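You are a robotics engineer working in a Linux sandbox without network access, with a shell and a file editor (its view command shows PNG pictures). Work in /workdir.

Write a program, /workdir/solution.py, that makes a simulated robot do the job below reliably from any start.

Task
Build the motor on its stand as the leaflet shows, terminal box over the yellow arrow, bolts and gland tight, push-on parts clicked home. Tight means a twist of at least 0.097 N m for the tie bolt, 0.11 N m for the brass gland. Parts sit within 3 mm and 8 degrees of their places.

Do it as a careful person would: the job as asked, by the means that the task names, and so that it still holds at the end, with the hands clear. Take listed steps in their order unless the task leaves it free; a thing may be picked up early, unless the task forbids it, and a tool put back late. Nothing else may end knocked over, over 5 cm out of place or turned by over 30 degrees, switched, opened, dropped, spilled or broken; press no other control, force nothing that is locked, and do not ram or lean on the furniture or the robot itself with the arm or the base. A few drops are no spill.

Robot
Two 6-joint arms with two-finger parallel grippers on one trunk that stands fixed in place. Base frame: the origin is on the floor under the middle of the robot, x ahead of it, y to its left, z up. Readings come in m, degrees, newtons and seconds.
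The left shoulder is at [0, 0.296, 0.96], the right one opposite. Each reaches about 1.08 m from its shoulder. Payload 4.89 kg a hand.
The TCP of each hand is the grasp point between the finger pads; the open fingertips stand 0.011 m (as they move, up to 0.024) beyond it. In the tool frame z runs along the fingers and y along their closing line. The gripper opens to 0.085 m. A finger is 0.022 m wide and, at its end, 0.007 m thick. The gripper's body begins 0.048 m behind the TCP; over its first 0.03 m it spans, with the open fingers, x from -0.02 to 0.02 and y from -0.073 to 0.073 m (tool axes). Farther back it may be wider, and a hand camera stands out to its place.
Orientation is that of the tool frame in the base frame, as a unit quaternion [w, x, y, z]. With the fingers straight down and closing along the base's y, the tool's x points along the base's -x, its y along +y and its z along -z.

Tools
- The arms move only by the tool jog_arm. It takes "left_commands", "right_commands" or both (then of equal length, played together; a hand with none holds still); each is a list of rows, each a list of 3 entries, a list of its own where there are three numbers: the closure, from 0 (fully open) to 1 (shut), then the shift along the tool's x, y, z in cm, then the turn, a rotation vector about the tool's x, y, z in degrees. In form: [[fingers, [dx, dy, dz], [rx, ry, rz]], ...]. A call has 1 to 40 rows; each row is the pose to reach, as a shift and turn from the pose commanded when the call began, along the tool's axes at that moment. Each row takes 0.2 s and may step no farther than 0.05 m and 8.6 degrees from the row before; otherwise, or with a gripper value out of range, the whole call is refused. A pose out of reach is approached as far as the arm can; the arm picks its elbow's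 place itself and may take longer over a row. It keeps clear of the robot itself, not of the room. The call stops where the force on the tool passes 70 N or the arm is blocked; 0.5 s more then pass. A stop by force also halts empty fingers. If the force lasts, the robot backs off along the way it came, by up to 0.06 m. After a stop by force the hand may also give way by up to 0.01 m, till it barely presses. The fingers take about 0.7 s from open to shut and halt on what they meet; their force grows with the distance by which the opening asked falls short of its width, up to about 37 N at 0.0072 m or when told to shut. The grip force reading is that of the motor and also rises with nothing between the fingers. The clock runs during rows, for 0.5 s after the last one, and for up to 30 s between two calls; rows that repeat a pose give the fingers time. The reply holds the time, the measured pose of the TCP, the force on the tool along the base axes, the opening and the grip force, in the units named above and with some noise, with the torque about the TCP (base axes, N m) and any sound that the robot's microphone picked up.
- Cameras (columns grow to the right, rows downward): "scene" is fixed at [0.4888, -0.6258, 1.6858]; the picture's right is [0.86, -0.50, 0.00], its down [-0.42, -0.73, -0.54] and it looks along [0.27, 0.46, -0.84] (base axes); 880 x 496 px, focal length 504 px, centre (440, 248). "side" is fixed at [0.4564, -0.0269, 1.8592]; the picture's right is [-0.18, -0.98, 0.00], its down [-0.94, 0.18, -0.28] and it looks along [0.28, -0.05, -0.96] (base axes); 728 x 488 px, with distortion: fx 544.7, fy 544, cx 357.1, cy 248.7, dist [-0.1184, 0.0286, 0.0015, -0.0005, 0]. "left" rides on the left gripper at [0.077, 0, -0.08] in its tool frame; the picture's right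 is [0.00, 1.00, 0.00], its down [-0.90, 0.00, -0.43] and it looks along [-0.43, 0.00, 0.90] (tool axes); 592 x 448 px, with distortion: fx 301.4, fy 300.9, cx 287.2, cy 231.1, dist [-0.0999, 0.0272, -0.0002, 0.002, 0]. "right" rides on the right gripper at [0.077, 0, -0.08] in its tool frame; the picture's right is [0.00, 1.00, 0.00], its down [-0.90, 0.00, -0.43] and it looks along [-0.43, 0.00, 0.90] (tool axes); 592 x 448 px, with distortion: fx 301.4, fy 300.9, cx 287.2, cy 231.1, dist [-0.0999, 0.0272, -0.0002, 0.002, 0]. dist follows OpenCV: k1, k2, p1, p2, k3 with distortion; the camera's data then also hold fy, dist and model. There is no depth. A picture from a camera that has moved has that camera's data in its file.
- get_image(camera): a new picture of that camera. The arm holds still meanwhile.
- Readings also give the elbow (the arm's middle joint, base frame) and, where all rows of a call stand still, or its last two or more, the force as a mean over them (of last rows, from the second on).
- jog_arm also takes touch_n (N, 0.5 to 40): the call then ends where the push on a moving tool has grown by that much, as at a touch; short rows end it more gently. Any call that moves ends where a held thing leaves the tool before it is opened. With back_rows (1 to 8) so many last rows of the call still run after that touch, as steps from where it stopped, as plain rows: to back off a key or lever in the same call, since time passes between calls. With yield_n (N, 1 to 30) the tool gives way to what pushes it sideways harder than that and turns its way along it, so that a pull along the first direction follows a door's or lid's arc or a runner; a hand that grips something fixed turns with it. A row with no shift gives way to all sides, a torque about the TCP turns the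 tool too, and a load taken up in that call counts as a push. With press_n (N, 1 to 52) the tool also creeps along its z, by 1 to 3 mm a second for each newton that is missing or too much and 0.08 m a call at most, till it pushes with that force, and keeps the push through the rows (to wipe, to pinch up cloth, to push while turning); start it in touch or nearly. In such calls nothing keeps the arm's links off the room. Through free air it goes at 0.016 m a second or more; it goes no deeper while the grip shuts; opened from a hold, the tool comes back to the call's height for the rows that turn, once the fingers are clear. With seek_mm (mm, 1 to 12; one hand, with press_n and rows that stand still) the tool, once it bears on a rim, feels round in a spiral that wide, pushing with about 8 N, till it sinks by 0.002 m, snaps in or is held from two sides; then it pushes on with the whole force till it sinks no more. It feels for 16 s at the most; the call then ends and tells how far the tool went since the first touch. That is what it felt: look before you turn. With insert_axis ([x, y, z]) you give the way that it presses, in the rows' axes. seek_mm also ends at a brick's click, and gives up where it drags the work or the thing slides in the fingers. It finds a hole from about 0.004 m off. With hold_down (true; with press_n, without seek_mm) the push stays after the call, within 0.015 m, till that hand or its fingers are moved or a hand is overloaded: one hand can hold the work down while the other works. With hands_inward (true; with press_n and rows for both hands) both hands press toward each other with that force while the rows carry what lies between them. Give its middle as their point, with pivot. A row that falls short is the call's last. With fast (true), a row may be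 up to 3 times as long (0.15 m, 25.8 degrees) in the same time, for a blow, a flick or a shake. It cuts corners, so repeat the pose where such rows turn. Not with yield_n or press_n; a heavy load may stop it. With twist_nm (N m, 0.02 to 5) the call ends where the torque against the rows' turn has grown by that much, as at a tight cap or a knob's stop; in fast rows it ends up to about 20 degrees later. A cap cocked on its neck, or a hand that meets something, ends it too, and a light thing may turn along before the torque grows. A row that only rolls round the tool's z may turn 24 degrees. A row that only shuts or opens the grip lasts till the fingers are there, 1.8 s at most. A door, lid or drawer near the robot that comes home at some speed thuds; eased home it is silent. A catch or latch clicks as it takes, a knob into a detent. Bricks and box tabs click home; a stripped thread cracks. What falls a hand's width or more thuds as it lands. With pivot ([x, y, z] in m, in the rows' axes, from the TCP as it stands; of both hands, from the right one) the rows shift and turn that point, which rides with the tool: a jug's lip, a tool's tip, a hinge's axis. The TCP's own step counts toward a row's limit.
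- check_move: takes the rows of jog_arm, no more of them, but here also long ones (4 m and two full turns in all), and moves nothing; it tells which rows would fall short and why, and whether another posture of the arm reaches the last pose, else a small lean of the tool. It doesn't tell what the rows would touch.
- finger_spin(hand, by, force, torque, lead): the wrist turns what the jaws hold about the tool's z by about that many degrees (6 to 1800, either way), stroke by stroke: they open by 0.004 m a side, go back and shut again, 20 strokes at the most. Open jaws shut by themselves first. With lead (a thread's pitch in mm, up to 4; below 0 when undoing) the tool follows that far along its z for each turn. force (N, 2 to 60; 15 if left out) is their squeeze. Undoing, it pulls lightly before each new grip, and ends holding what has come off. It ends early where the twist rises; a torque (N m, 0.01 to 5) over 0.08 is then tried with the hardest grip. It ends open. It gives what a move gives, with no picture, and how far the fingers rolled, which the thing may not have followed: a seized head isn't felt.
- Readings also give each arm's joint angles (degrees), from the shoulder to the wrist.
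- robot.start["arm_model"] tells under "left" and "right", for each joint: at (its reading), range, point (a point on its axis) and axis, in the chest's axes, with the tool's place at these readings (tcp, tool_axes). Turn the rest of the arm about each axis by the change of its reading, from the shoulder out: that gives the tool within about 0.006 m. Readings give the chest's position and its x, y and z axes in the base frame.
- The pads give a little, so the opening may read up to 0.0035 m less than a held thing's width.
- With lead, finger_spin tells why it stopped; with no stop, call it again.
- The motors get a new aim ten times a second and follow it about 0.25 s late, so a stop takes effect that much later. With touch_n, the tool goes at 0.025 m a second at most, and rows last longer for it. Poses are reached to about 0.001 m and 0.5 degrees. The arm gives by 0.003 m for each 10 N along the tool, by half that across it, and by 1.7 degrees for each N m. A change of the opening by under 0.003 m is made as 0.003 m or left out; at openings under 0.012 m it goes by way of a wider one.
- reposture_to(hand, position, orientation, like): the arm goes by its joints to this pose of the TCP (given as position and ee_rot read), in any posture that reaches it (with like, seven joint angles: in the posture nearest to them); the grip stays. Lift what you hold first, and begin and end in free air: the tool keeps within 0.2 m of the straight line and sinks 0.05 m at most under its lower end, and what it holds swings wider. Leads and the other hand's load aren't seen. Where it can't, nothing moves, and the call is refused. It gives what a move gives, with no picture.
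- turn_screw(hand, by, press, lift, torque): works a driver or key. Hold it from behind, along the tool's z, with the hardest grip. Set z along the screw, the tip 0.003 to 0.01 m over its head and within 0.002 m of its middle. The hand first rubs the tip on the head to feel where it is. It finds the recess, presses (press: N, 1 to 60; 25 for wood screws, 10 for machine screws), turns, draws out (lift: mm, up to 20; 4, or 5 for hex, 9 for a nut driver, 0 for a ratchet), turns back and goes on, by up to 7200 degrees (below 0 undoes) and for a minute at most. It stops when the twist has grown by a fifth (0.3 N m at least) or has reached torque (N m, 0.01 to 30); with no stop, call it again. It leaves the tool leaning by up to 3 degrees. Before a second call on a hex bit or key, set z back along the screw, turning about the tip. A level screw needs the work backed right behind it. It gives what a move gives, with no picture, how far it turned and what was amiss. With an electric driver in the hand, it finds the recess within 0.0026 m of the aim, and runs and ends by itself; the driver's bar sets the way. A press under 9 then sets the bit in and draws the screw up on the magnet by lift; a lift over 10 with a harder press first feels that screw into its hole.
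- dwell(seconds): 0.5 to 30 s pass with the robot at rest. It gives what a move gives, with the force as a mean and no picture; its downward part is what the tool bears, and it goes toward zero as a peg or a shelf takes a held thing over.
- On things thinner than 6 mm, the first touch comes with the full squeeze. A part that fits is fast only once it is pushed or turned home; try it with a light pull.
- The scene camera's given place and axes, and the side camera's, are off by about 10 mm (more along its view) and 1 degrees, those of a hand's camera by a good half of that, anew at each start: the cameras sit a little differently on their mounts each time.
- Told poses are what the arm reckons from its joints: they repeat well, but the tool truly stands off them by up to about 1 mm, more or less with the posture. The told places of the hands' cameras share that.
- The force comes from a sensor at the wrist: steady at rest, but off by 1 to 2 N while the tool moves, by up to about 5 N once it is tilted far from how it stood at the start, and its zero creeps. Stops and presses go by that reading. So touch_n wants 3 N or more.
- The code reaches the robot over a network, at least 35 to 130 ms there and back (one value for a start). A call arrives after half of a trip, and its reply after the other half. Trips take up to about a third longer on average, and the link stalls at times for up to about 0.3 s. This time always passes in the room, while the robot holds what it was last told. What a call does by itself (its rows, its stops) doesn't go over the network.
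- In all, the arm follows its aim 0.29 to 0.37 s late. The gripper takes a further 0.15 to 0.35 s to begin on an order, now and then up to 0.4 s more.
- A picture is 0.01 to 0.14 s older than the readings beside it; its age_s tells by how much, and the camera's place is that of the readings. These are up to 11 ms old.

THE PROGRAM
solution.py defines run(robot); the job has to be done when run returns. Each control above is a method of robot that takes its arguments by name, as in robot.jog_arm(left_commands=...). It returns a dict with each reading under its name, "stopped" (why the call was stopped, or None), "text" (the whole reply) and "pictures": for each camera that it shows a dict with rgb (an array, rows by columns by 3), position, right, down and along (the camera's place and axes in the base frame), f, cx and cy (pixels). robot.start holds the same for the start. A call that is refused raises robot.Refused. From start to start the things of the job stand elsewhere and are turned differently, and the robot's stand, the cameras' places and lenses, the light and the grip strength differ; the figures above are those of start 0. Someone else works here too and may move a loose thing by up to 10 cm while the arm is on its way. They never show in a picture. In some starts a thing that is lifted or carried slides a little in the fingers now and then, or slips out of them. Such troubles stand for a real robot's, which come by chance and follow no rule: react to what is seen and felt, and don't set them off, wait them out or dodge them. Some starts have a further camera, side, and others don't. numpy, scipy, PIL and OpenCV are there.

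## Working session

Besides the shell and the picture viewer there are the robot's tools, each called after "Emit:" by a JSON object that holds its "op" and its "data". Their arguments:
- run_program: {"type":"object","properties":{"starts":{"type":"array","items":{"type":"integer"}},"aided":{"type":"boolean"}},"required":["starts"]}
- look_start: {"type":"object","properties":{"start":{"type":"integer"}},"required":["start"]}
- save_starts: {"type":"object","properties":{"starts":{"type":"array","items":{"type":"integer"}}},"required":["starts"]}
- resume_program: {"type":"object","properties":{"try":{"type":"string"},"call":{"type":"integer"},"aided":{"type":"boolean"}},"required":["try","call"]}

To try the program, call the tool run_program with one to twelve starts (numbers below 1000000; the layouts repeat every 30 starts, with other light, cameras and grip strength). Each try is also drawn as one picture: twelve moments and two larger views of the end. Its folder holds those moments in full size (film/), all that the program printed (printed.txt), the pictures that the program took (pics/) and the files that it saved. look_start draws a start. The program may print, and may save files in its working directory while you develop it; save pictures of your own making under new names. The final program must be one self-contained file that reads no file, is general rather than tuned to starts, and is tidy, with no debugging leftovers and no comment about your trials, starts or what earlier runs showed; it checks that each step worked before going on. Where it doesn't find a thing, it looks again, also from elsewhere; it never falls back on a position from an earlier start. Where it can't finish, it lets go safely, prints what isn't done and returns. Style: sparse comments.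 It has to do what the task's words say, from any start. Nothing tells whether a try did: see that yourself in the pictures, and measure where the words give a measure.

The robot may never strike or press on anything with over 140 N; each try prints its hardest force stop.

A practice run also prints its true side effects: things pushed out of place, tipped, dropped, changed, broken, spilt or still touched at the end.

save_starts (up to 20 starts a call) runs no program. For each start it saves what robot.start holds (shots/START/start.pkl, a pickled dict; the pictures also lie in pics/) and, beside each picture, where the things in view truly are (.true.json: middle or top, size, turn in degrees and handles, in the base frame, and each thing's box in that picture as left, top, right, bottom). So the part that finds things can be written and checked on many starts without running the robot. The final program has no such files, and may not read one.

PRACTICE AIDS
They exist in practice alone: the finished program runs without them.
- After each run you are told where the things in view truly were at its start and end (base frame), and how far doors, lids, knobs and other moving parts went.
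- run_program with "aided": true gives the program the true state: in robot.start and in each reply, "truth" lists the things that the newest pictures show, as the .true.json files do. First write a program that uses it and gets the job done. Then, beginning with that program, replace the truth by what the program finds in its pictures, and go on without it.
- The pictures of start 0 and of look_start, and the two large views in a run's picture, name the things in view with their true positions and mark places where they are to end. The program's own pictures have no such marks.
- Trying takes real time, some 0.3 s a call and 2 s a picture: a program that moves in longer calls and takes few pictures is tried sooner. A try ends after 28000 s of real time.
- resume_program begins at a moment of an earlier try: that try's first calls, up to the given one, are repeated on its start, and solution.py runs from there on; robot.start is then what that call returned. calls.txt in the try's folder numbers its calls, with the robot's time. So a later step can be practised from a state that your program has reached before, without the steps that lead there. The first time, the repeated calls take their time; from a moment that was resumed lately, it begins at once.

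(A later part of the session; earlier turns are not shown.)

Emit:
{"op": "run_program", "data": {"starts": [2,6,11,19], "aided": true}}

```text
start 2: the program ran to its end; ended at 2123 s after 1029 calls; force stops 0; side effects: none; picture: runs/026_start2/film.png
truly, at the start (base frame, m): motor flange middle [0.814, 0.276, 0.735], turned -21.0 degrees; stator frame middle [1.004, 0.255, 0.765], turned 80.0 degrees; rear shield middle [0.721, 0.441, 0.738], turned -104.0 degrees; small rotor middle [0.778, 0.056, 0.813], turned -155.0 degrees; sealed bearing middle [0.727, -0.095, 0.752], turned -91.0 degrees; sealed bearing middle [0.726, -0.155, 0.752], turned -91.0 degrees; preload washer middle [0.726, -0.215, 0.749], turned -91.0 degrees; shaft seal middle [0.725, -0.27, 0.751], turned -91.0 degrees; motor capacitor middle [0.704, 0.04, 0.753], turned -129.0 degrees; terminal block middle [0.729, -0.314, 0.752], turned -92.0 degrees; tie bolt middle [0.911, -0.177, 0.784], turned -91.0 degrees; tie bolt middle [0.911, -0.225, 0.784], turned -91.0 degrees; tie bolt middle [0.91, -0.273, 0.784], turned -91.0 degrees; tie bolt middle [0.909, -0.321, 0.784], turned -91.0 degrees; brass gland middle [0.844, -0.08, 0.745], turned 179.0 degrees; terminal box lid middle [0.699, -0.428, 0.736], turned 152.0 degrees
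truly, at the end (base frame, m): motor flange middle [0.87, 0.05, 0.77], turned 0.0 degrees; stator frame middle [0.848, 0.068, 0.808], turned -90.0 degrees; rear shield middle [0.871, 0.049, 0.856], turned -180.0 degrees; small rotor middle [0.871, 0.05, 0.825], turned -131.0 degrees; sealed bearing middle [0.87, 0.05, 0.778], turned -75.0 degrees; sealed bearing middle [0.871, 0.049, 0.853], turned -15.0 degrees; preload washer middle [0.87, 0.05, 0.86], turned -65.0 degrees; shaft seal middle [0.725, -0.27, 0.751], turned -91.0 degrees; motor capacitor middle [0.704, 0.04, 0.753], turned -129.0 degrees; terminal block middle [0.728, -0.314, 0.752], turned -92.0 degrees; tie bolt middle [0.906, 0.014, 0.819], turned -142.0 degrees; tie bolt middle [0.91, -0.226, 0.784], turned -91.0 degrees; tie bolt middle [0.91, -0.274, 0.784], turned -91.0 degrees; tie bolt middle [0.909, -0.322, 0.784], turned -91.0 degrees; brass gland middle [0.844, -0.08, 0.745], turned 179.0 degrees; terminal box lid middle [0.699, -0.428, 0.736], turned 152.0 degrees
Trouble: the rotor does not go in.
Trouble: the first bolt is not tight.
Trouble: the fingers did not close on the hexagon.
Trouble: the first bolt is not tight.
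Trouble: the first bolt is not tight.
Trouble: the first bolt is not tight.
Trouble: the first bolt is not tight.
Trouble: the first bolt is not tight.
Trouble: the first bolt is not tight.
Stopped, as the first bolt is not tight. Not done: first bolt, second bolt, third bolt, fourth bolt, capacitor, block, gland, lid, seal, fan, collar, cowl.

start 6: the program ran to its end; ended at 1991 s after 682 calls; force stops 0; side effects: none; picture: runs/026_start6/film.png
truly, at the start (base frame, m): motor flange middle [0.758, 0.344, 0.735], turned -66.0 degrees; stator frame middle [0.944, 0.305, 0.765], turned 169.0 degrees; rear shield middle [0.753, 0.527, 0.738], turned -42.0 degrees; small rotor middle [0.754, 0.005, 0.747], turned 93.0 degrees; sealed bearing middle [0.673, -0.068, 0.752], turned -88.0 degrees; sealed bearing middle [0.675, -0.128, 0.752], turned -88.0 degrees; preload washer middle [0.676, -0.188, 0.749], turned -88.0 degrees; shaft seal middle [0.678, -0.243, 0.751], turned -88.0 degrees; motor capacitor middle [0.937, -0.299, 0.74], turned 87.0 degrees; terminal block middle [0.783, 0.224, 0.742], turned 69.0 degrees; tie bolt middle [0.86, -0.142, 0.784], turned -88.0 degrees; tie bolt middle [0.862, -0.19, 0.784], turned -88.0 degrees; tie bolt middle [0.863, -0.238, 0.784], turned -88.0 degrees; tie bolt middle [0.865, -0.286, 0.784], turned -88.0 degrees; brass gland middle [0.932, -0.33, 0.735], turned 76.0 degrees; terminal box lid middle [0.701, 0.162, 0.736], turned 41.0 degrees
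truly, at the end (base frame, m): motor flange middle [0.82, 0.1, 0.77], turned -90.0 degrees; stator frame middle [0.798, 0.119, 0.808], turned -90.0 degrees; rear shield middle [0.821, 0.1, 0.856], turned -91.0 degrees; small rotor middle [0.82, 0.1, 0.825], turned -28.0 degrees; sealed bearing middle [0.82, 0.1, 0.778], turned -74.0 degrees; sealed bearing middle [0.821, 0.1, 0.853], turned -74.0 degrees; preload washer middle [0.821, 0.1, 0.86], turned -149.0 degrees; shaft seal middle [0.678, -0.243, 0.751], turned -88.0 degrees; motor capacitor middle [0.937, -0.299, 0.74], turned 87.0 degrees; terminal block middle [0.783, 0.224, 0.742], turned 69.0 degrees; tie bolt middle [0.856, 0.065, 0.819], turned -76.0 degrees; tie bolt middle [0.785, 0.136, 0.819], turned -179.0 degrees; tie bolt middle [0.856, 0.135, 0.819], turned -124.0 degrees; tie bolt middle [0.865, -0.286, 0.784], turned -88.0 degrees; brass gland middle [0.932, -0.33, 0.735], turned 76.0 degrees; terminal box lid middle [0.701, 0.162, 0.736], turned 41.0 degrees
Trouble: the first bolt is not tight.
Trouble: the first bolt is not tight.
Trouble: the first bolt is not tight.
Trouble: the first bolt is not tight.
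Trouble: the first bolt is not tight.
Trouble: there is no way to move the fourth bolt.
Trouble: there is no way to move the fourth bolt.
Trouble: there is no way to move the fourth bolt.
Trouble: there is no way to move the fourth bolt.
Trouble: there is no way to move the fourth bolt.
Trouble: there is no way to move the fourth bolt.
Trouble: there is no way to move the fourth bolt.
Trouble: there is no way to move the fourth bolt.
Stopped, as there is no way to move the fourth bolt. Not done: fourth bolt, capacitor, block, gland, lid, seal, fan, collar, cowl.

start 11: the program ran to its end; ended at 2561 s after 892 calls; force stops 0; side effects: none; picture: runs/026_start11/film.png
truly, at the start (base frame, m): motor flange middle [0.681, 0.143, 0.735], turned 4.0 degrees; stator frame middle [0.84, 0.319, 0.765], turned 82.0 degrees; rear shield middle [0.712, 0.518, 0.738], turned -65.0 degrees; small rotor middle [0.918, -0.282, 0.813], turned 83.0 degrees; sealed bearing middle [0.686, -0.048, 0.752], turned -89.0 degrees; sealed bearing middle [0.687, -0.108, 0.752], turned -89.0 degrees; preload washer middle [0.687, -0.168, 0.749], turned -89.0 degrees; shaft seal middle [0.688, -0.223, 0.751], turned -89.0 degrees; motor capacitor middle [0.868, 0.016, 0.747], turned -169.0 degrees; terminal block middle [0.631, -0.043, 0.746], turned -176.0 degrees; tie bolt middle [0.872, -0.126, 0.784], turned -89.0 degrees; tie bolt middle [0.873, -0.174, 0.784], turned -89.0 degrees; tie bolt middle [0.873, -0.222, 0.784], turned -89.0 degrees; tie bolt middle [0.874, -0.27, 0.784], turned -89.0 degrees; brass gland middle [0.749, 0.009, 0.735], turned -131.0 degrees; terminal box lid middle [0.927, -0.205, 0.741], turned -50.0 degrees
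truly, at the end (base frame, m): motor flange middle [0.82, 0.1, 0.77], turned 0.0 degrees; stator frame middle [0.798, 0.119, 0.808], turned -90.0 degrees; rear shield middle [0.821, 0.099, 0.856], turned -91.0 degrees; small rotor middle [0.82, 0.1, 0.825], turned 109.0 degrees; sealed bearing middle [0.82, 0.099, 0.778], turned -75.0 degrees; sealed bearing middle [0.82, 0.099, 0.853], turned -78.0 degrees; preload washer middle [0.82, 0.1, 0.86], turned -138.0 degrees; shaft seal middle [0.821, 0.099, 0.873], turned -76.0 degrees; motor capacitor middle [0.821, 0.174, 0.804], turned -1.0 degrees; terminal block middle [0.739, 0.1, 0.811], turned -91.0 degrees; tie bolt middle [0.855, 0.064, 0.819], turned -134.0 degrees; tie bolt middle [0.785, 0.135, 0.819], turned 179.0 degrees; tie bolt middle [0.856, 0.135, 0.819], turned -126.0 degrees; tie bolt middle [0.784, 0.064, 0.819], turned -72.0 degrees; brass gland middle [0.739, 0.058, 0.828], turned 169.0 degrees; terminal box lid middle [0.739, 0.1, 0.823], turned -90.0 degrees
The motor is built.

start 19: the program ran to its end; ended at 1726 s after 976 calls; force stops 0; side effects: none; picture: runs/026_start19/film.png
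truly, at the start (base frame, m): motor flange middle [0.725, 0.383, 0.735], turned -37.0 degrees; stator frame middle [0.944, 0.279, 0.765], turned 36.0 degrees; rear shield middle [0.756, 0.583, 0.738], turned 27.0 degrees; small rotor middle [0.69, 0.168, 0.813], turned 147.0 degrees; sealed bearing middle [0.725, 0.002, 0.752], turned -93.0 degrees; sealed bearing middle [0.722, -0.058, 0.752], turned -93.0 degrees; preload washer middle [0.719, -0.118, 0.749], turned -93.0 degrees; shaft seal middle [0.716, -0.172, 0.751], turned -93.0 degrees; motor capacitor middle [0.981, -0.295, 0.753], turned -137.0 degrees; terminal block middle [0.761, 0.163, 0.736], turned 114.0 degrees; tie bolt middle [0.906, -0.087, 0.784], turned -93.0 degrees; tie bolt middle [0.903, -0.135, 0.784], turned -93.0 degrees; tie bolt middle [0.901, -0.183, 0.784], turned -93.0 degrees; tie bolt middle [0.899, -0.23, 0.784], turned -93.0 degrees; brass gland middle [0.766, 0.08, 0.735], turned 111.0 degrees; terminal box lid middle [0.978, -0.127, 0.736], turned -103.0 degrees
truly, at the end (base frame, m): motor flange middle [0.87, 0.15, 0.77], turned -90.0 degrees; stator frame middle [0.848, 0.169, 0.808], turned -90.0 degrees; rear shield middle [0.871, 0.15, 0.856], turned 0.0 degrees; small rotor middle [0.871, 0.15, 0.825], turned 149.0 degrees; sealed bearing middle [0.87, 0.15, 0.778], turned -90.0 degrees; sealed bearing middle [0.871, 0.15, 0.853], turned -74.0 degrees; preload washer middle [0.871, 0.15, 0.86], turned -74.0 degrees; shaft seal middle [0.716, -0.172, 0.751], turned -93.0 degrees; motor capacitor middle [0.981, -0.295, 0.753], turned -137.0 degrees; terminal block middle [0.71, 0.264, 0.736], turned 90.0 degrees; tie bolt middle [0.906, 0.115, 0.819], turned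 -138.0 degrees; tie bolt middle [0.903, -0.135, 0.784], turned -93.0 degrees; tie bolt middle [0.901, -0.183, 0.784], turned -93.0 degrees; tie bolt middle [0.899, -0.23, 0.784], turned -93.0 degrees; brass gland middle [0.766, 0.08, 0.735], turned 111.0 degrees; terminal box lid middle [0.978, -0.127, 0.736], turned -103.0 degrees
Trouble: the first bolt is not tight.
Trouble: the first bolt is not tight.
Trouble: the first bolt is not tight.
Trouble: the first bolt is not tight.
Trouble: the first bolt is not tight.
Trouble: the first bolt is not tight.
Trouble: the first bolt is not tight.
Trouble: the first bolt is not tight.
Stopped, as the first bolt is not tight. Not done: first bolt, second bolt, third bolt, fourth bolt, capacitor, block, gland, lid, seal, fan, collar, cowl.
```

```bash
cd /workdir; ls; ls runs | tail -20; wc -l src/*.py dev/*.py; cat build.sh nt.sh lg.sh
```

```text
__pycache__
build.sh
dev
lg.sh
nt.sh
pics
runs
shots
solution.py
src
src_old
start0
tmp
022_start2
022_start4
022_start5
022_start7
023_start17
023_start18
023_start20
023_start21
023_start23
023_start26
023_start27
023_start28
023_start29
024_start17
024_start2
025_start17
026_start11
026_start19
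026_start2
026_start6
    94 src/00_head.py
   178 src/10_solids.py
    97 src/20_parts.py
   190 src/30_vision.py
    71 src/35_calib.py
   214 src/40_hand.py
   317 src/50_find.py
   168 src/60_plan.py
   138 src/70_cell.py
   189 src/75_carry.py
   203 src/80_job.py
    60 dev/base.py
    14 dev/e1.py
    39 dev/e2.py
    51 dev/e3.py
    26 dev/kin.py
   103 dev/log.py
    15 dev/strip.py
    19 dev/survey.py
  2186 total
#!/bin/bash
cd /workdir; cat src/*.py "$@" > solution.py; python -m py_compile solution.py && wc -l solution.py
#!/bin/bash
# notes of the newest run of a start: nt.sh START [regex] [width]
grep -E "${2:-#|heard}" $(ls -d /workdir/runs/*_start$1 | tail -1)/log.txt | grep -v '# saved' | sed -E 's/  +/ /g; s/jog_arm //; s/, .insert_axis.: \[[^]]*\]//; s/ true \[[^]]*\]//; s/\[ /[/g; s/ \]/]/g; s/^ # //; s/est-true/e/' | cut -c1-${3:-200}
#!/bin/bash
# brief log of the newest run of a start
grep -E '#|\{|row|sound|click|finger_spin|dwell' $(ls -d /workdir/runs/*_start$1 | tail -1)/log.txt | sed -E 's/  +/ /g; s/jog_arm //; s/, .insert_axis.: \[[^]]*\]//' | cut -c1-${2:-260}
```

```bash
cd /workdir; cat src/80_job.py; cat src/40_hand.py
```

```text
# ---------------------------------------------------------------- the job

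# The parts in the leaflet's order: what each goes into or over, its place on the stand,
# and the heights of its foot (mm) where it starts to go in and where it comes to rest.
Step = collections.namedtuple('Step', 'name guide at mouth rest')
AXIS = (0, 0)
STEPS = (
    Step('flange', 'stand', AXIS, 42, 35), Step('bearing', 'flange', AXIS, 55, 47.6),
    Step('stator', 'flange', AXIS, 52, 43), Step('rotor', 'stator', AXIS, 76, 12.6),
    Step('second bearing', 'rotor', AXIS, 188, 122.6), Step('washer', 'rotor', AXIS, 188, 132.6),
    Step('shield', 'rotor', AXIS, 188, 118),
    *(Step(name, 'shield', EARS[k], 130, 51) for name, k in zip(BOLTS, (0, 2, 1, 3))),
    Step('capacitor', 'stator', CUP, 77, 51), Step('block', 'stator', BOX, 91, 69), Step('gland', 'stator', BOSS, 92, 92),
    Step('lid', 'stator', BOX, 103, 87), Step('seal', 'rotor', AXIS, 188, 144), Step('fan', 'rotor', AXIS, 188, 153),
    Step('collar', 'rotor', AXIS, 188, 180), Step('cowl', 'rotor', AXIS, 190, 127),
)
# The height of the foot when tight, the pitch, how high the fingertips stand on the screw, and its width across flats.
Screw = collections.namedtuple('Screw', 'seat pitch grip flats')
SCREWS = {'bolt': Screw(45 * MM, 1.0, 92 * MM, 13 * MM), 'gland': Screw(87 * MM, 1.5, 16 * MM, 20 * MM)}
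# The opening of the fingers for the push: those that push along the shaft stand astride it.
PUSH_FITS = {'lid': 0, 'seal': 14, 'fan': 14, 'collar': 14, 'cowl': 0}
PUSH = 36
TRIES = 8


def fingertip_holds(kind, opening):
    """Tool poses that put the fingertips' lowest edge on the middle of the part's top, in the form of grasps."""
    top, tools = SHAPES[kind].points[:, 2].max() * Z, []
    for yaw, lean in itertools.product(range(0, PERIODS.get(kind, 30), 30), (0, 8, -8, 16, -16, 24, -24)):
        rotation = turn(Z, yaw) @ turn(Y, lean) @ DOWN
        tools.append(frame(top - rotation @ (-7 * MM * np.sign(lean), 0, tip_depth(opening)), rotation))
    return [np.array(tools), *np.tile([[opening], [0], [0]], len(tools))]


class Builder(Carrier):
    def place_of(self, step, height):
        """The part's pose with its foot at that height (mm), lined up with its guide."""
        guide, stand = self.things[step.guide], self.things['stand']
        keyed = guide if guide.kind in PERIODS else self.things['stator']
        yaw = heading(stand.pose[:3, 0])
        yaw += wrapped(heading(keyed.pose[:3, 0]) - yaw, 90)
        return frame((*guide.pose[:2, 3], BENCH), turn(Z, yaw)) @ frame(np.r_[step.at, height] * MM)

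    def clear_stand(self):
        """Sets aside what stands where the motor will be, or could not be picked up from beside it."""
        motor = [(self.things[step.name].shape, self.things['stand'].pose @ frame(np.r_[step.at, step.rest] * MM)) for step in STEPS]
        footprint = Relief(0 * self.ground, motor[:3]).levels[-1] > BENCH
        for count, step in enumerate(STEPS):
            thing = self.things[step.name]
            if thing in self.known() and thing.loose and step.name in FREE_STANDING:
                relief = self.relief(thing)
                now, later = (self.pickup(thing, r).costs.min() for r in (relief, Relief(relief.bare, motor[:count])))
                if later > now + RELAY_COST or count and footprint[cell_of(carry(thing.pose, thing.shape.points), FINE, footprint.shape)].any():
                    self.set_aside(thing, motor[:count])

    def install(self, step):
        thing = self.things[step.name]

        def goals(relief):
            heights = [step.rest + above for above in (0, 2, 4.5, 7, 10) if step.rest + above < step.mouth - 2 or not above]
            return [Stop(thing.kind, self.place_of(step, height), relief, self.hands, 0.7 * (height - step.rest),
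                         self.things[step.guide], (step.mouth - height) * MM) for height in heights]

        if norm(thing.pose[:2, 3] - self.place_of(step, 0)[:2, 3]) > 0.02 or not self.seated(step):
            thing.loose = True
            if not self.seated(step, self.move(thing, goals)):
                raise Trouble(f'the {thing.name} is not in its place')
        if thing.kind in SCREWS:
            self.tighten(thing, SCREWS[thing.kind])
        if thing.name in PUSH_FITS:
            self.push_home(step, PUSH_FITS[thing.name] * MM)

    def seated(self, step, hand=None):
        """Looks whether the part is down in its place, and notes where it is if not."""
        thing, place = self.things[step.name], self.place_of(step, step.rest)
        rotation = hand.pose[:3, :3] if hand else turn(Y, -10) @ DOWN
        hand = hand or min(self.hands, key=lambda hand: norm(hand.shoulder - place[:3, 3]))
        top = carry(place, thing.shape.points[:, 2].max() * Z)
        views = [self.look_at(hand, top, rotation, distance, slant) for distance, slant in ((0.175, 38), (0.16, 3))]
        ways = alike(thing.kind, place)
        expected = min(ways, key=lambda way: apart(way, thing.pose)[1])
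        rating, pose = pose_on_axis(thing.kind, expected, (step.mouth - step.rest) * MM, views, self.scenery(thing))
        offset = centre_of(thing.kind, pose) - centre_of(thing.kind, expected)
        note('seated', thing, pose, rating, offset / MM, views=views)
        lowest = (SCREWS[thing.kind].seat / MM - step.rest if thing.kind in SCREWS else 0) - 3.5
        thing.lost, thing.seen_by = rating < 0.5, None
        thing.loose = thing.lost or norm(offset[:2]) > 4 * MM or not lowest < offset[2] / MM < 3 or angle(pose[:3, 2], Z) > 5
        if not thing.lost:
            thing.pose = pose
        if not thing.loose:
            height = place[2, 3] + (min(offset[2], 0) if thing.kind in SCREWS else 0)
            thing.pose = frame((*(place[:2, 3] + offset[:2] / 2), height), turn(Z, heading(pose[:3, 0])))
        return not thing.loose

    def fingertips_on(self, thing, opening):
        """Sets fingertips lightly on top of the thing. Returns the hand and a function for the height of the thing's foot."""
        stop = Stop(thing.kind, shifted(thing.pose, 2 * MM * Z), self.relief(thing), self.hands, holds=fingertip_holds(thing.kind, opening))
        if stop.costs.min() == np.inf:
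            raise Trouble(f'the top of the {thing.name} is out of reach')
        index, hold = np.unravel_index(stop.costs.argmin(), stop.costs.shape)
        hand, (pose, tool, _, _) = self.hands[index], stop.way(index, hold)
        above = shifted(tool, 0.018 * Z)
        self.travel(hand, above, opening)
        hand.settle(above)
        hand.press(5, 14)
        return hand, lambda: (hand.pose @ inverse(tool) @ pose)[2, 3]

    def push_home(self, step, opening):
        thing = self.things[step.name]
        hand, foot = self.fingertips_on(thing, opening)
        hand.clicked = False
        note('touch', thing.name, (foot() - BENCH) / MM)
        for force in (12, 24, PUSH, 46):
            hand.press(force, 8)
            note('push', force, (foot() - BENCH) / MM, hand.clicked, versus(SPY, thing.kind, thing.pose))
        hand.press(3, 8)
        note('eased', (foot() - BENCH) / MM)
        hand.rise(0.03)
        hand.set_fingers(0.06)

    def turning_pose(self, thing, screw):
        """The hand and the pose from which it can best swing a stroke round the seated screw: upright, if it reaches so."""
        head, relief, options = np.r_[thing.pose[:2, 3], BENCH + screw.seat + screw.grip], self.relief(thing), []
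        for lean, yaw in itertools.product((0, 4, 7, 10, 13, 16), range(0, 360, 15)):
            rotation = turn(Z, yaw) @ turn(Y, -lean) @ DOWN
            tool = frame(head + 0.1 * MM * lean * Z - rotation[:, 2] * tip_depth(screw.flats), rotation)
            stroke = np.array([swung(tool, Z, -a, head) for a in range(0, STROKE + 1, 15)])
            cost = np.minimum(relief.crowding(stroke, screw.flats + 9 * MM), 20).mean() + lean + 30 * (lean > 0)
            options += [(cost + hand.strain(stroke, relief, 0.02).max(), hand, tool) for hand in self.hands
                        if np.abs(np.diff(hand.posture(stroke)[1])).max() < 90]
        cost, hand, tool = min(options, key=first)
        note('spin', thing.name, hand.name, cost, 'lean', angle(tool[:3, 2], -Z), 'roll', hand.posture(tool)[1])
        if cost == np.inf:
            raise Trouble(f'the {thing.name} is out of reach')
        return hand, tool

    def tighten(self, thing, screw):
        hand, tool = self.turning_pose(thing, screw)
        to_go = thing.pose[2, 3] - BENCH - screw.seat
        start = shifted(tool, to_go * Z)
        self.travel(hand, shifted(start, 0.02 * Z), screw.flats + 12 * MM)
        hand.settle(shifted(start, 0.02 * Z))
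        if hand.feel(start, 5, 3 * MM) and apart(hand.pose, start)[0] > 2.5 * MM:
            hand.rise(0.025)
            raise Trouble(f'the fingers did not get round the {thing.name}')
        if angle(tool[:3, 2], -Z) < 1 and to_go > 1.5 * MM:
            hand.spin(to_go / MM / screw.pitch + 1, screw.pitch)
            hand.set_fingers(screw.flats + 9 * MM)
            to_go = 0
        for strokes in range(int((to_go / MM / screw.pitch + 3) * 360 / STROKE)):
            start = shifted(tool, max(to_go - strokes * screw.pitch * MM * STROKE / 360, 0) * Z)
            hand.jog(leg(hand.pose, start) + [start])
            if tight := hand.wrench(start, thing.pose[:3, 3], screw.flats):
                break
        hand.rise(0.025)
        hand, foot = self.fingertips_on(thing, 0)
        thing.pose[2, 3] = foot()
        note('screwed', tight, (foot() - BENCH) / MM, versus(SPY, thing.kind, thing.pose))
        hand.rise(0.025)
        if not tight or abs(thing.pose[2, 3] - BENCH - screw.seat) > 2.2 * MM:
            raise Trouble(f'the {thing.name} is not tight')

    def free_hands(self):
        for hand in self.hands:
            if hand.load:
                self.unload(hand)

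    def persist(self, action, *arguments):
        """Tries an action again after trouble, with empty hands."""
        for left in reversed(range(TRIES)):
            try:
                self.free_hands()
                return action(*arguments)
            except Trouble as trouble:
                print(f'Trouble: {trouble}.')
                note('TROUBLE', str(trouble))
                if not left:
                    raise

    def withdraw(self):
        for hand in self.hands:
            self.persist(self.park, hand)


def run(robot):
    builder, to_do = Builder(robot), list(STEPS)
    try:
        builder.survey()
        while to_do:
            if builder.things['stator'].loose:
                builder.persist(builder.clear_stand)
            builder.persist(builder.install, to_do[0])
            to_do.pop(0)
            note('DONE', len(STEPS) - len(to_do))
        print('The motor is built.')
    except Trouble as trouble:
        print(f'Stopped, as {trouble}. Not done: {", ".join(step.name for step in to_do)}.')
    try:
        builder.withdraw()
    except Trouble as trouble:
        print(f'The hands are not clear, as {trouble}.')


# ---------------------------------------------------------------- one arm

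OPENINGS = (0, 0.0087, 0.0173, 0.0304, 0.0344, 0.0424, 0.0644, 0.0851)
CLOSURES = (1, 0.9, 0.8, 0.65, 0.6, 0.5, 0.25, 0)
WIDE = OPENINGS[-1]
DOWN = np.diag([-1.0, 1, -1])
STEP, SWING = 0.04, 7.0
ROLL_LIMIT = 172.5
HEADROOM = 14 * MM
STROKE = 60


def eased(count):
    """Shares of the way for each row of a move that starts and ends gently."""
    speeds = np.r_[0.3, 0.7, np.ones(max(count - 2, 0)), 0.7, 0.3]
    return np.cumsum(speeds) / speeds.sum()


def route(poses, step=STEP):
    """Rows along a line of poses."""
    lengths = np.cumsum([0] + [max(d / step, a / SWING, 1e-6) for d, a in map(apart, poses[:-1], poses[1:])])
    places = np.interp(eased(int(np.ceil(lengths[-1]))) * lengths[-1], lengths, np.arange(len(poses)))
    return [between(poses[i], poses[i + 1], place - i) for place in places for i in [min(int(place), len(poses) - 2)]]


def leg(a, b, step=STEP, least=0.0):
    return route([a, b], step) if apart(a, b)[0] >= least else []


class Hand:
    def __init__(self, robot, name):
        self.robot, self.name, self.reading = robot, name, robot.start
        self.side = 1 if name == 'left' else -1
        self.closure, self.mount, self.colours = 0.0, MOUNT, None
        self.load, self.grip, self.width, self.clicked = None, None, 0.0, False
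        model = robot.start['arm_model'][name]
        points, across = np.array(model['point']), unit(model['axis'][1])
        tcp, along = np.array(model['tcp']), unit(model['tool_axes'][2])
        self.length = (tcp - points[5]) @ along
        wrist = tcp - self.length * along
        self.upper, self.fore, self.link = (norm(np.cross(a - b, across)) for a, b in (
            (points[3], points[1]), (points[4], points[3]), (wrist, points[4])))
        self.offset = (wrist - points[0]) @ across
        self.shoulder = points[0] @ np.array(robot.start['chest axes']) + robot.start['chest position']

    def read(self, key):
        return np.array(self.reading[f'{self.name}_{key}'], float)

    @property
    def pose(self):
        return frame(self.read('position'), Rotation.from_quat(np.roll(self.read('ee_rot'), -1)).as_matrix())

    @property
    def opening(self):
        return min(max(float(self.read('opening')), 0.0), WIDE)

    def posture(self, poses):
        """For tool poses: the reach to spare, the wrist's roll, and points on the wrist's and forearm's axes."""
        along, wrist = poses[..., :3, 2], poses[..., :3, 3] - self.length * poses[..., :3, 2]
        way = wrist - self.shoulder
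        bearing = np.arctan2(way[..., 1], way[..., 0]) - np.arcsin(np.clip(self.offset / norm(way[..., :2]), -1, 1))
        across = np.stack([-np.sin(bearing), np.cos(bearing), 0 * bearing], -1)
        out = unit(np.cross(along, across))
        joint = wrist - self.link * out
        end = joint - self.offset * across
        span = norm(end - self.shoulder)
        roll = np.degrees(np.arctan2((poses[..., :3, 1] * out).sum(-1), -(poses[..., :3, 0] * out).sum(-1)))
        back = unit(self.shoulder - end)
        bend = np.arccos(np.clip((self.fore ** 2 + span ** 2 - self.upper ** 2) / (2 * self.fore * span), -1, 1))[..., None]
        forearm = np.cos(bend) * back + np.sin(bend) * np.cross(across, back)
        limbs = np.stack([wrist, joint, (joint + end) / 2, end, end + 0.1 * forearm, end + 0.2 * forearm], -2)
        return self.upper + self.fore - span, roll, limbs

    def strain(self, tools, relief, rise):
        """For each tool pose, the cost of the arm's posture there and that much higher up."""
        raised = tools.copy()
        raised[:, 2, 3] += rise
        slack, roll, limbs = self.posture(tools)
        slack = np.minimum(slack, self.posture(raised)[0])
        fine = (slack > 6 * MM) & (np.abs(roll) < ROLL_LIMIT) & (relief.depth(limbs, True) < -0.065)
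        return np.where(fine, 3 * np.exp(-np.abs(slack) / (15 * MM)) + (roll / 150) ** 2 + (roll / 160) ** 36, np.inf)

    @property
    def foot(self):
        return (self.pose @ self.grip)[2, 3]

    def command(self, control, **arguments):
        try:
            self.reading = getattr(self.robot, control)(**arguments)
        except self.robot.Refused as refusal:
            raise Trouble(f'the {self.name} arm refused: {refusal}') from refusal
        self.clicked |= any(word in self.reading['text'].partition('heard:')[2] for word in ('snap', 'click'))
        if self.load and ('left the tool' in (self.reading['stopped'] or '') or self.opening < self.width / 2):
            thing = self.give_up_load()
            thing.lost = True
            raise Trouble(f'the {thing.name} slipped out of the fingers')

    def give_up_load(self):
        thing, self.load = self.load, None
        thing.pose = self.pose @ self.grip
        return thing

    def jog(self, poses, opening=None, origin=None, **options):
        """Runs through the poses, a row each, from where the tool is or is taken to be. Returns why it stopped, if it did."""
        if opening is not None:
            self.closure = float(np.interp(opening, OPENINGS, CLOSURES))
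        poses = list(poses)
        while poses:
            back, rows = inverse(self.pose if origin is None else origin), []
            while poses and len(rows) < 40:
                step = back @ poses[0]
                spin = np.degrees(rotvec(step[:3, :3]))
                if rows and norm(spin) > 120:
                    break
                rows.append([self.closure, (100 * step[:3, 3]).tolist(), spin.tolist()])
                poses.pop(0)
            self.command('jog_arm', **{f'{self.name}_commands': rows}, **options)
            if self.reading['stopped']:
                return self.reading['stopped']
        return None

    def press(self, force, rows=6, **options):
        """Pushes straight down with that force."""
        self.jog([self.pose] * rows, press_n=force, insert_axis=(-self.pose[2, :3]).tolist(), **options)

    def spin(self, turns, pitch):
        """Runs a screw in between upright fingers till it draws tight."""
        for _ in range(int(turns / 2) + 1):
            self.command('finger_spin', hand=self.name, by=720, torque=0.1, lead=pitch)
            if self.reading['stopped']:
                break

    def wrench(self, tool, centre, flats):
        """One stroke round an upright hexagon with the hardest grip, and back with open fingers.
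        Returns whether it stuck fast, which forces the fingers apart."""
        self.jog([self.pose] * 3)
        idle, stroke, least, stuck = self.read('force'), [tool], np.inf, False
        self.set_fingers(0)
        if abs(self.opening - flats) > 4 * MM:
            self.set_fingers(flats + 9 * MM)
            raise Trouble('the fingers did not close on the hexagon')
        while len(stroke) <= STROKE / 10 and not stuck:
            give = np.clip(self.read('force') - idle, -6, 6) * (0.1, 0.1, 0) * MM
            least, centre = min(least, self.opening), centre + give
            steps = [swung(shifted(stroke[-1], give), Z, -a, centre) for a in (5, 10, 10, 10)]
            self.jog(steps, origin=stroke[-1])
            stroke.append(steps[-1])
            stuck = least < flats + 0.9 * MM and self.opening > least + 0.7 * MM
            note('wrench', len(stroke), self.opening / MM, self.read('wrist_torque')[2], self.read('force') - idle, versus(SPY, 'bolt' if flats < 0.015 else 'gland', frame(centre - 0.08 * Z))[-52:])
        self.set_fingers(flats + 9 * MM)
        self.jog(route(stroke[::-1]))
        return stuck

    def set_fingers(self, opening):
        self.jog([self.pose], opening)
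        self.jog([self.pose] * 2)

    def rise(self, by):
        goal = self.within_reach(shifted(self.pose, by * Z))
        self.jog(leg(self.pose, goal, 12 * MM) + [goal])

    def feel(self, goal, force, step=1.2 * MM):
        """Creeps to the goal. Returns whether it touched something first."""
        return bool(self.jog(leg(self.pose, goal, step) + [goal], touch_n=force))

    def look(self):
        return View(self.robot.get_image(camera=self.name)['pictures'][self.name], self)

    def within_reach(self, pose):
        """The pose, drawn toward the shoulder as far as need be."""
        for _ in range(4):
            lack = max(5 * MM - self.posture(pose)[0], 0)
            pose = shifted(pose, 1.1 * lack * unit((self.shoulder - pose[:3, 3]) * (1, 1, 0)))
        return pose

    def arc(self, a, b):
        """Poses from a to b that turn about the vertical the way the wrist can."""
        shortest = wrapped(heading(b[:3, 1]) - heading(a[:3, 1]))
        for swing in (shortest, shortest - np.copysign(360, shortest)):
            level, shares = frame(b[:3, 3], turn(Z, -swing) @ b[:3, :3]), np.linspace(0, 1, 61)
            poses = np.array([between(a, level, share) for share in shares])
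            for pose, share in zip(poses, shares):
                pose[:3, :3] = turn(Z, share * swing) @ pose[:3, :3]
            if np.abs(np.diff(self.posture(poses)[1])).max() < 90:
                break
        return poses

    def travel(self, goal, relief, opening=None, land=True):
        """Goes up, across and down to the goal, clear of the relief with all that the hand holds.
        Without land, it stays as high over the goal as it must to keep clear."""
        points = np.vstack([part[::3] for width in (self.opening, opening or self.opening) for part in hand_points(round(width / MM))])
        if self.load:
            points = np.vstack([points, carry(self.grip, self.load.shape.points)])
        start = self.pose
        way = self.arc(start, goal)
        for _ in range(2):
            need = np.array([pose[2, 3] + max(relief.depth(carry(pose, points)) + HEADROOM, 0) for pose in way])
            way[:, 2, 3] = np.minimum(np.maximum.accumulate(need), np.maximum.accumulate(need[::-1])[::-1])
            way[:, 2, 3] = (way[:, 2, 3] - 4 * MM * np.abs(np.subtract.outer(*[np.arange(len(way))] * 2))).max(1)
            way = np.array([self.within_reach(pose) for pose in way])
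        goal = goal if land else way[-1]
        if self.jog(leg(start, way[0], least=2 * MM)) or self.jog(route(way) + leg(way[-1], goal, least=2 * MM) + [goal], opening):
            raise Trouble(f'the {self.name} arm was stopped on its way: {self.reading["stopped"]}')

    def settle(self, goal, tolerance=0.4 * MM):
        """Comes to a goal close by, always from the same side, since the joints stick a little."""
        away = 4 * MM * Z + 2 * MM * unit(np.cross(Z, goal[:3, 3] - self.shoulder))
        for _ in range(4):
            self.jog(leg(self.pose, shifted(goal, away), 10 * MM) + [shifted(goal, share * away) for share in (1, 0.6, 0.2, 0, 0)])
            distance, degrees = apart(self.pose, goal)
            if distance + degrees * MM < 1.5 * tolerance:
                break
```

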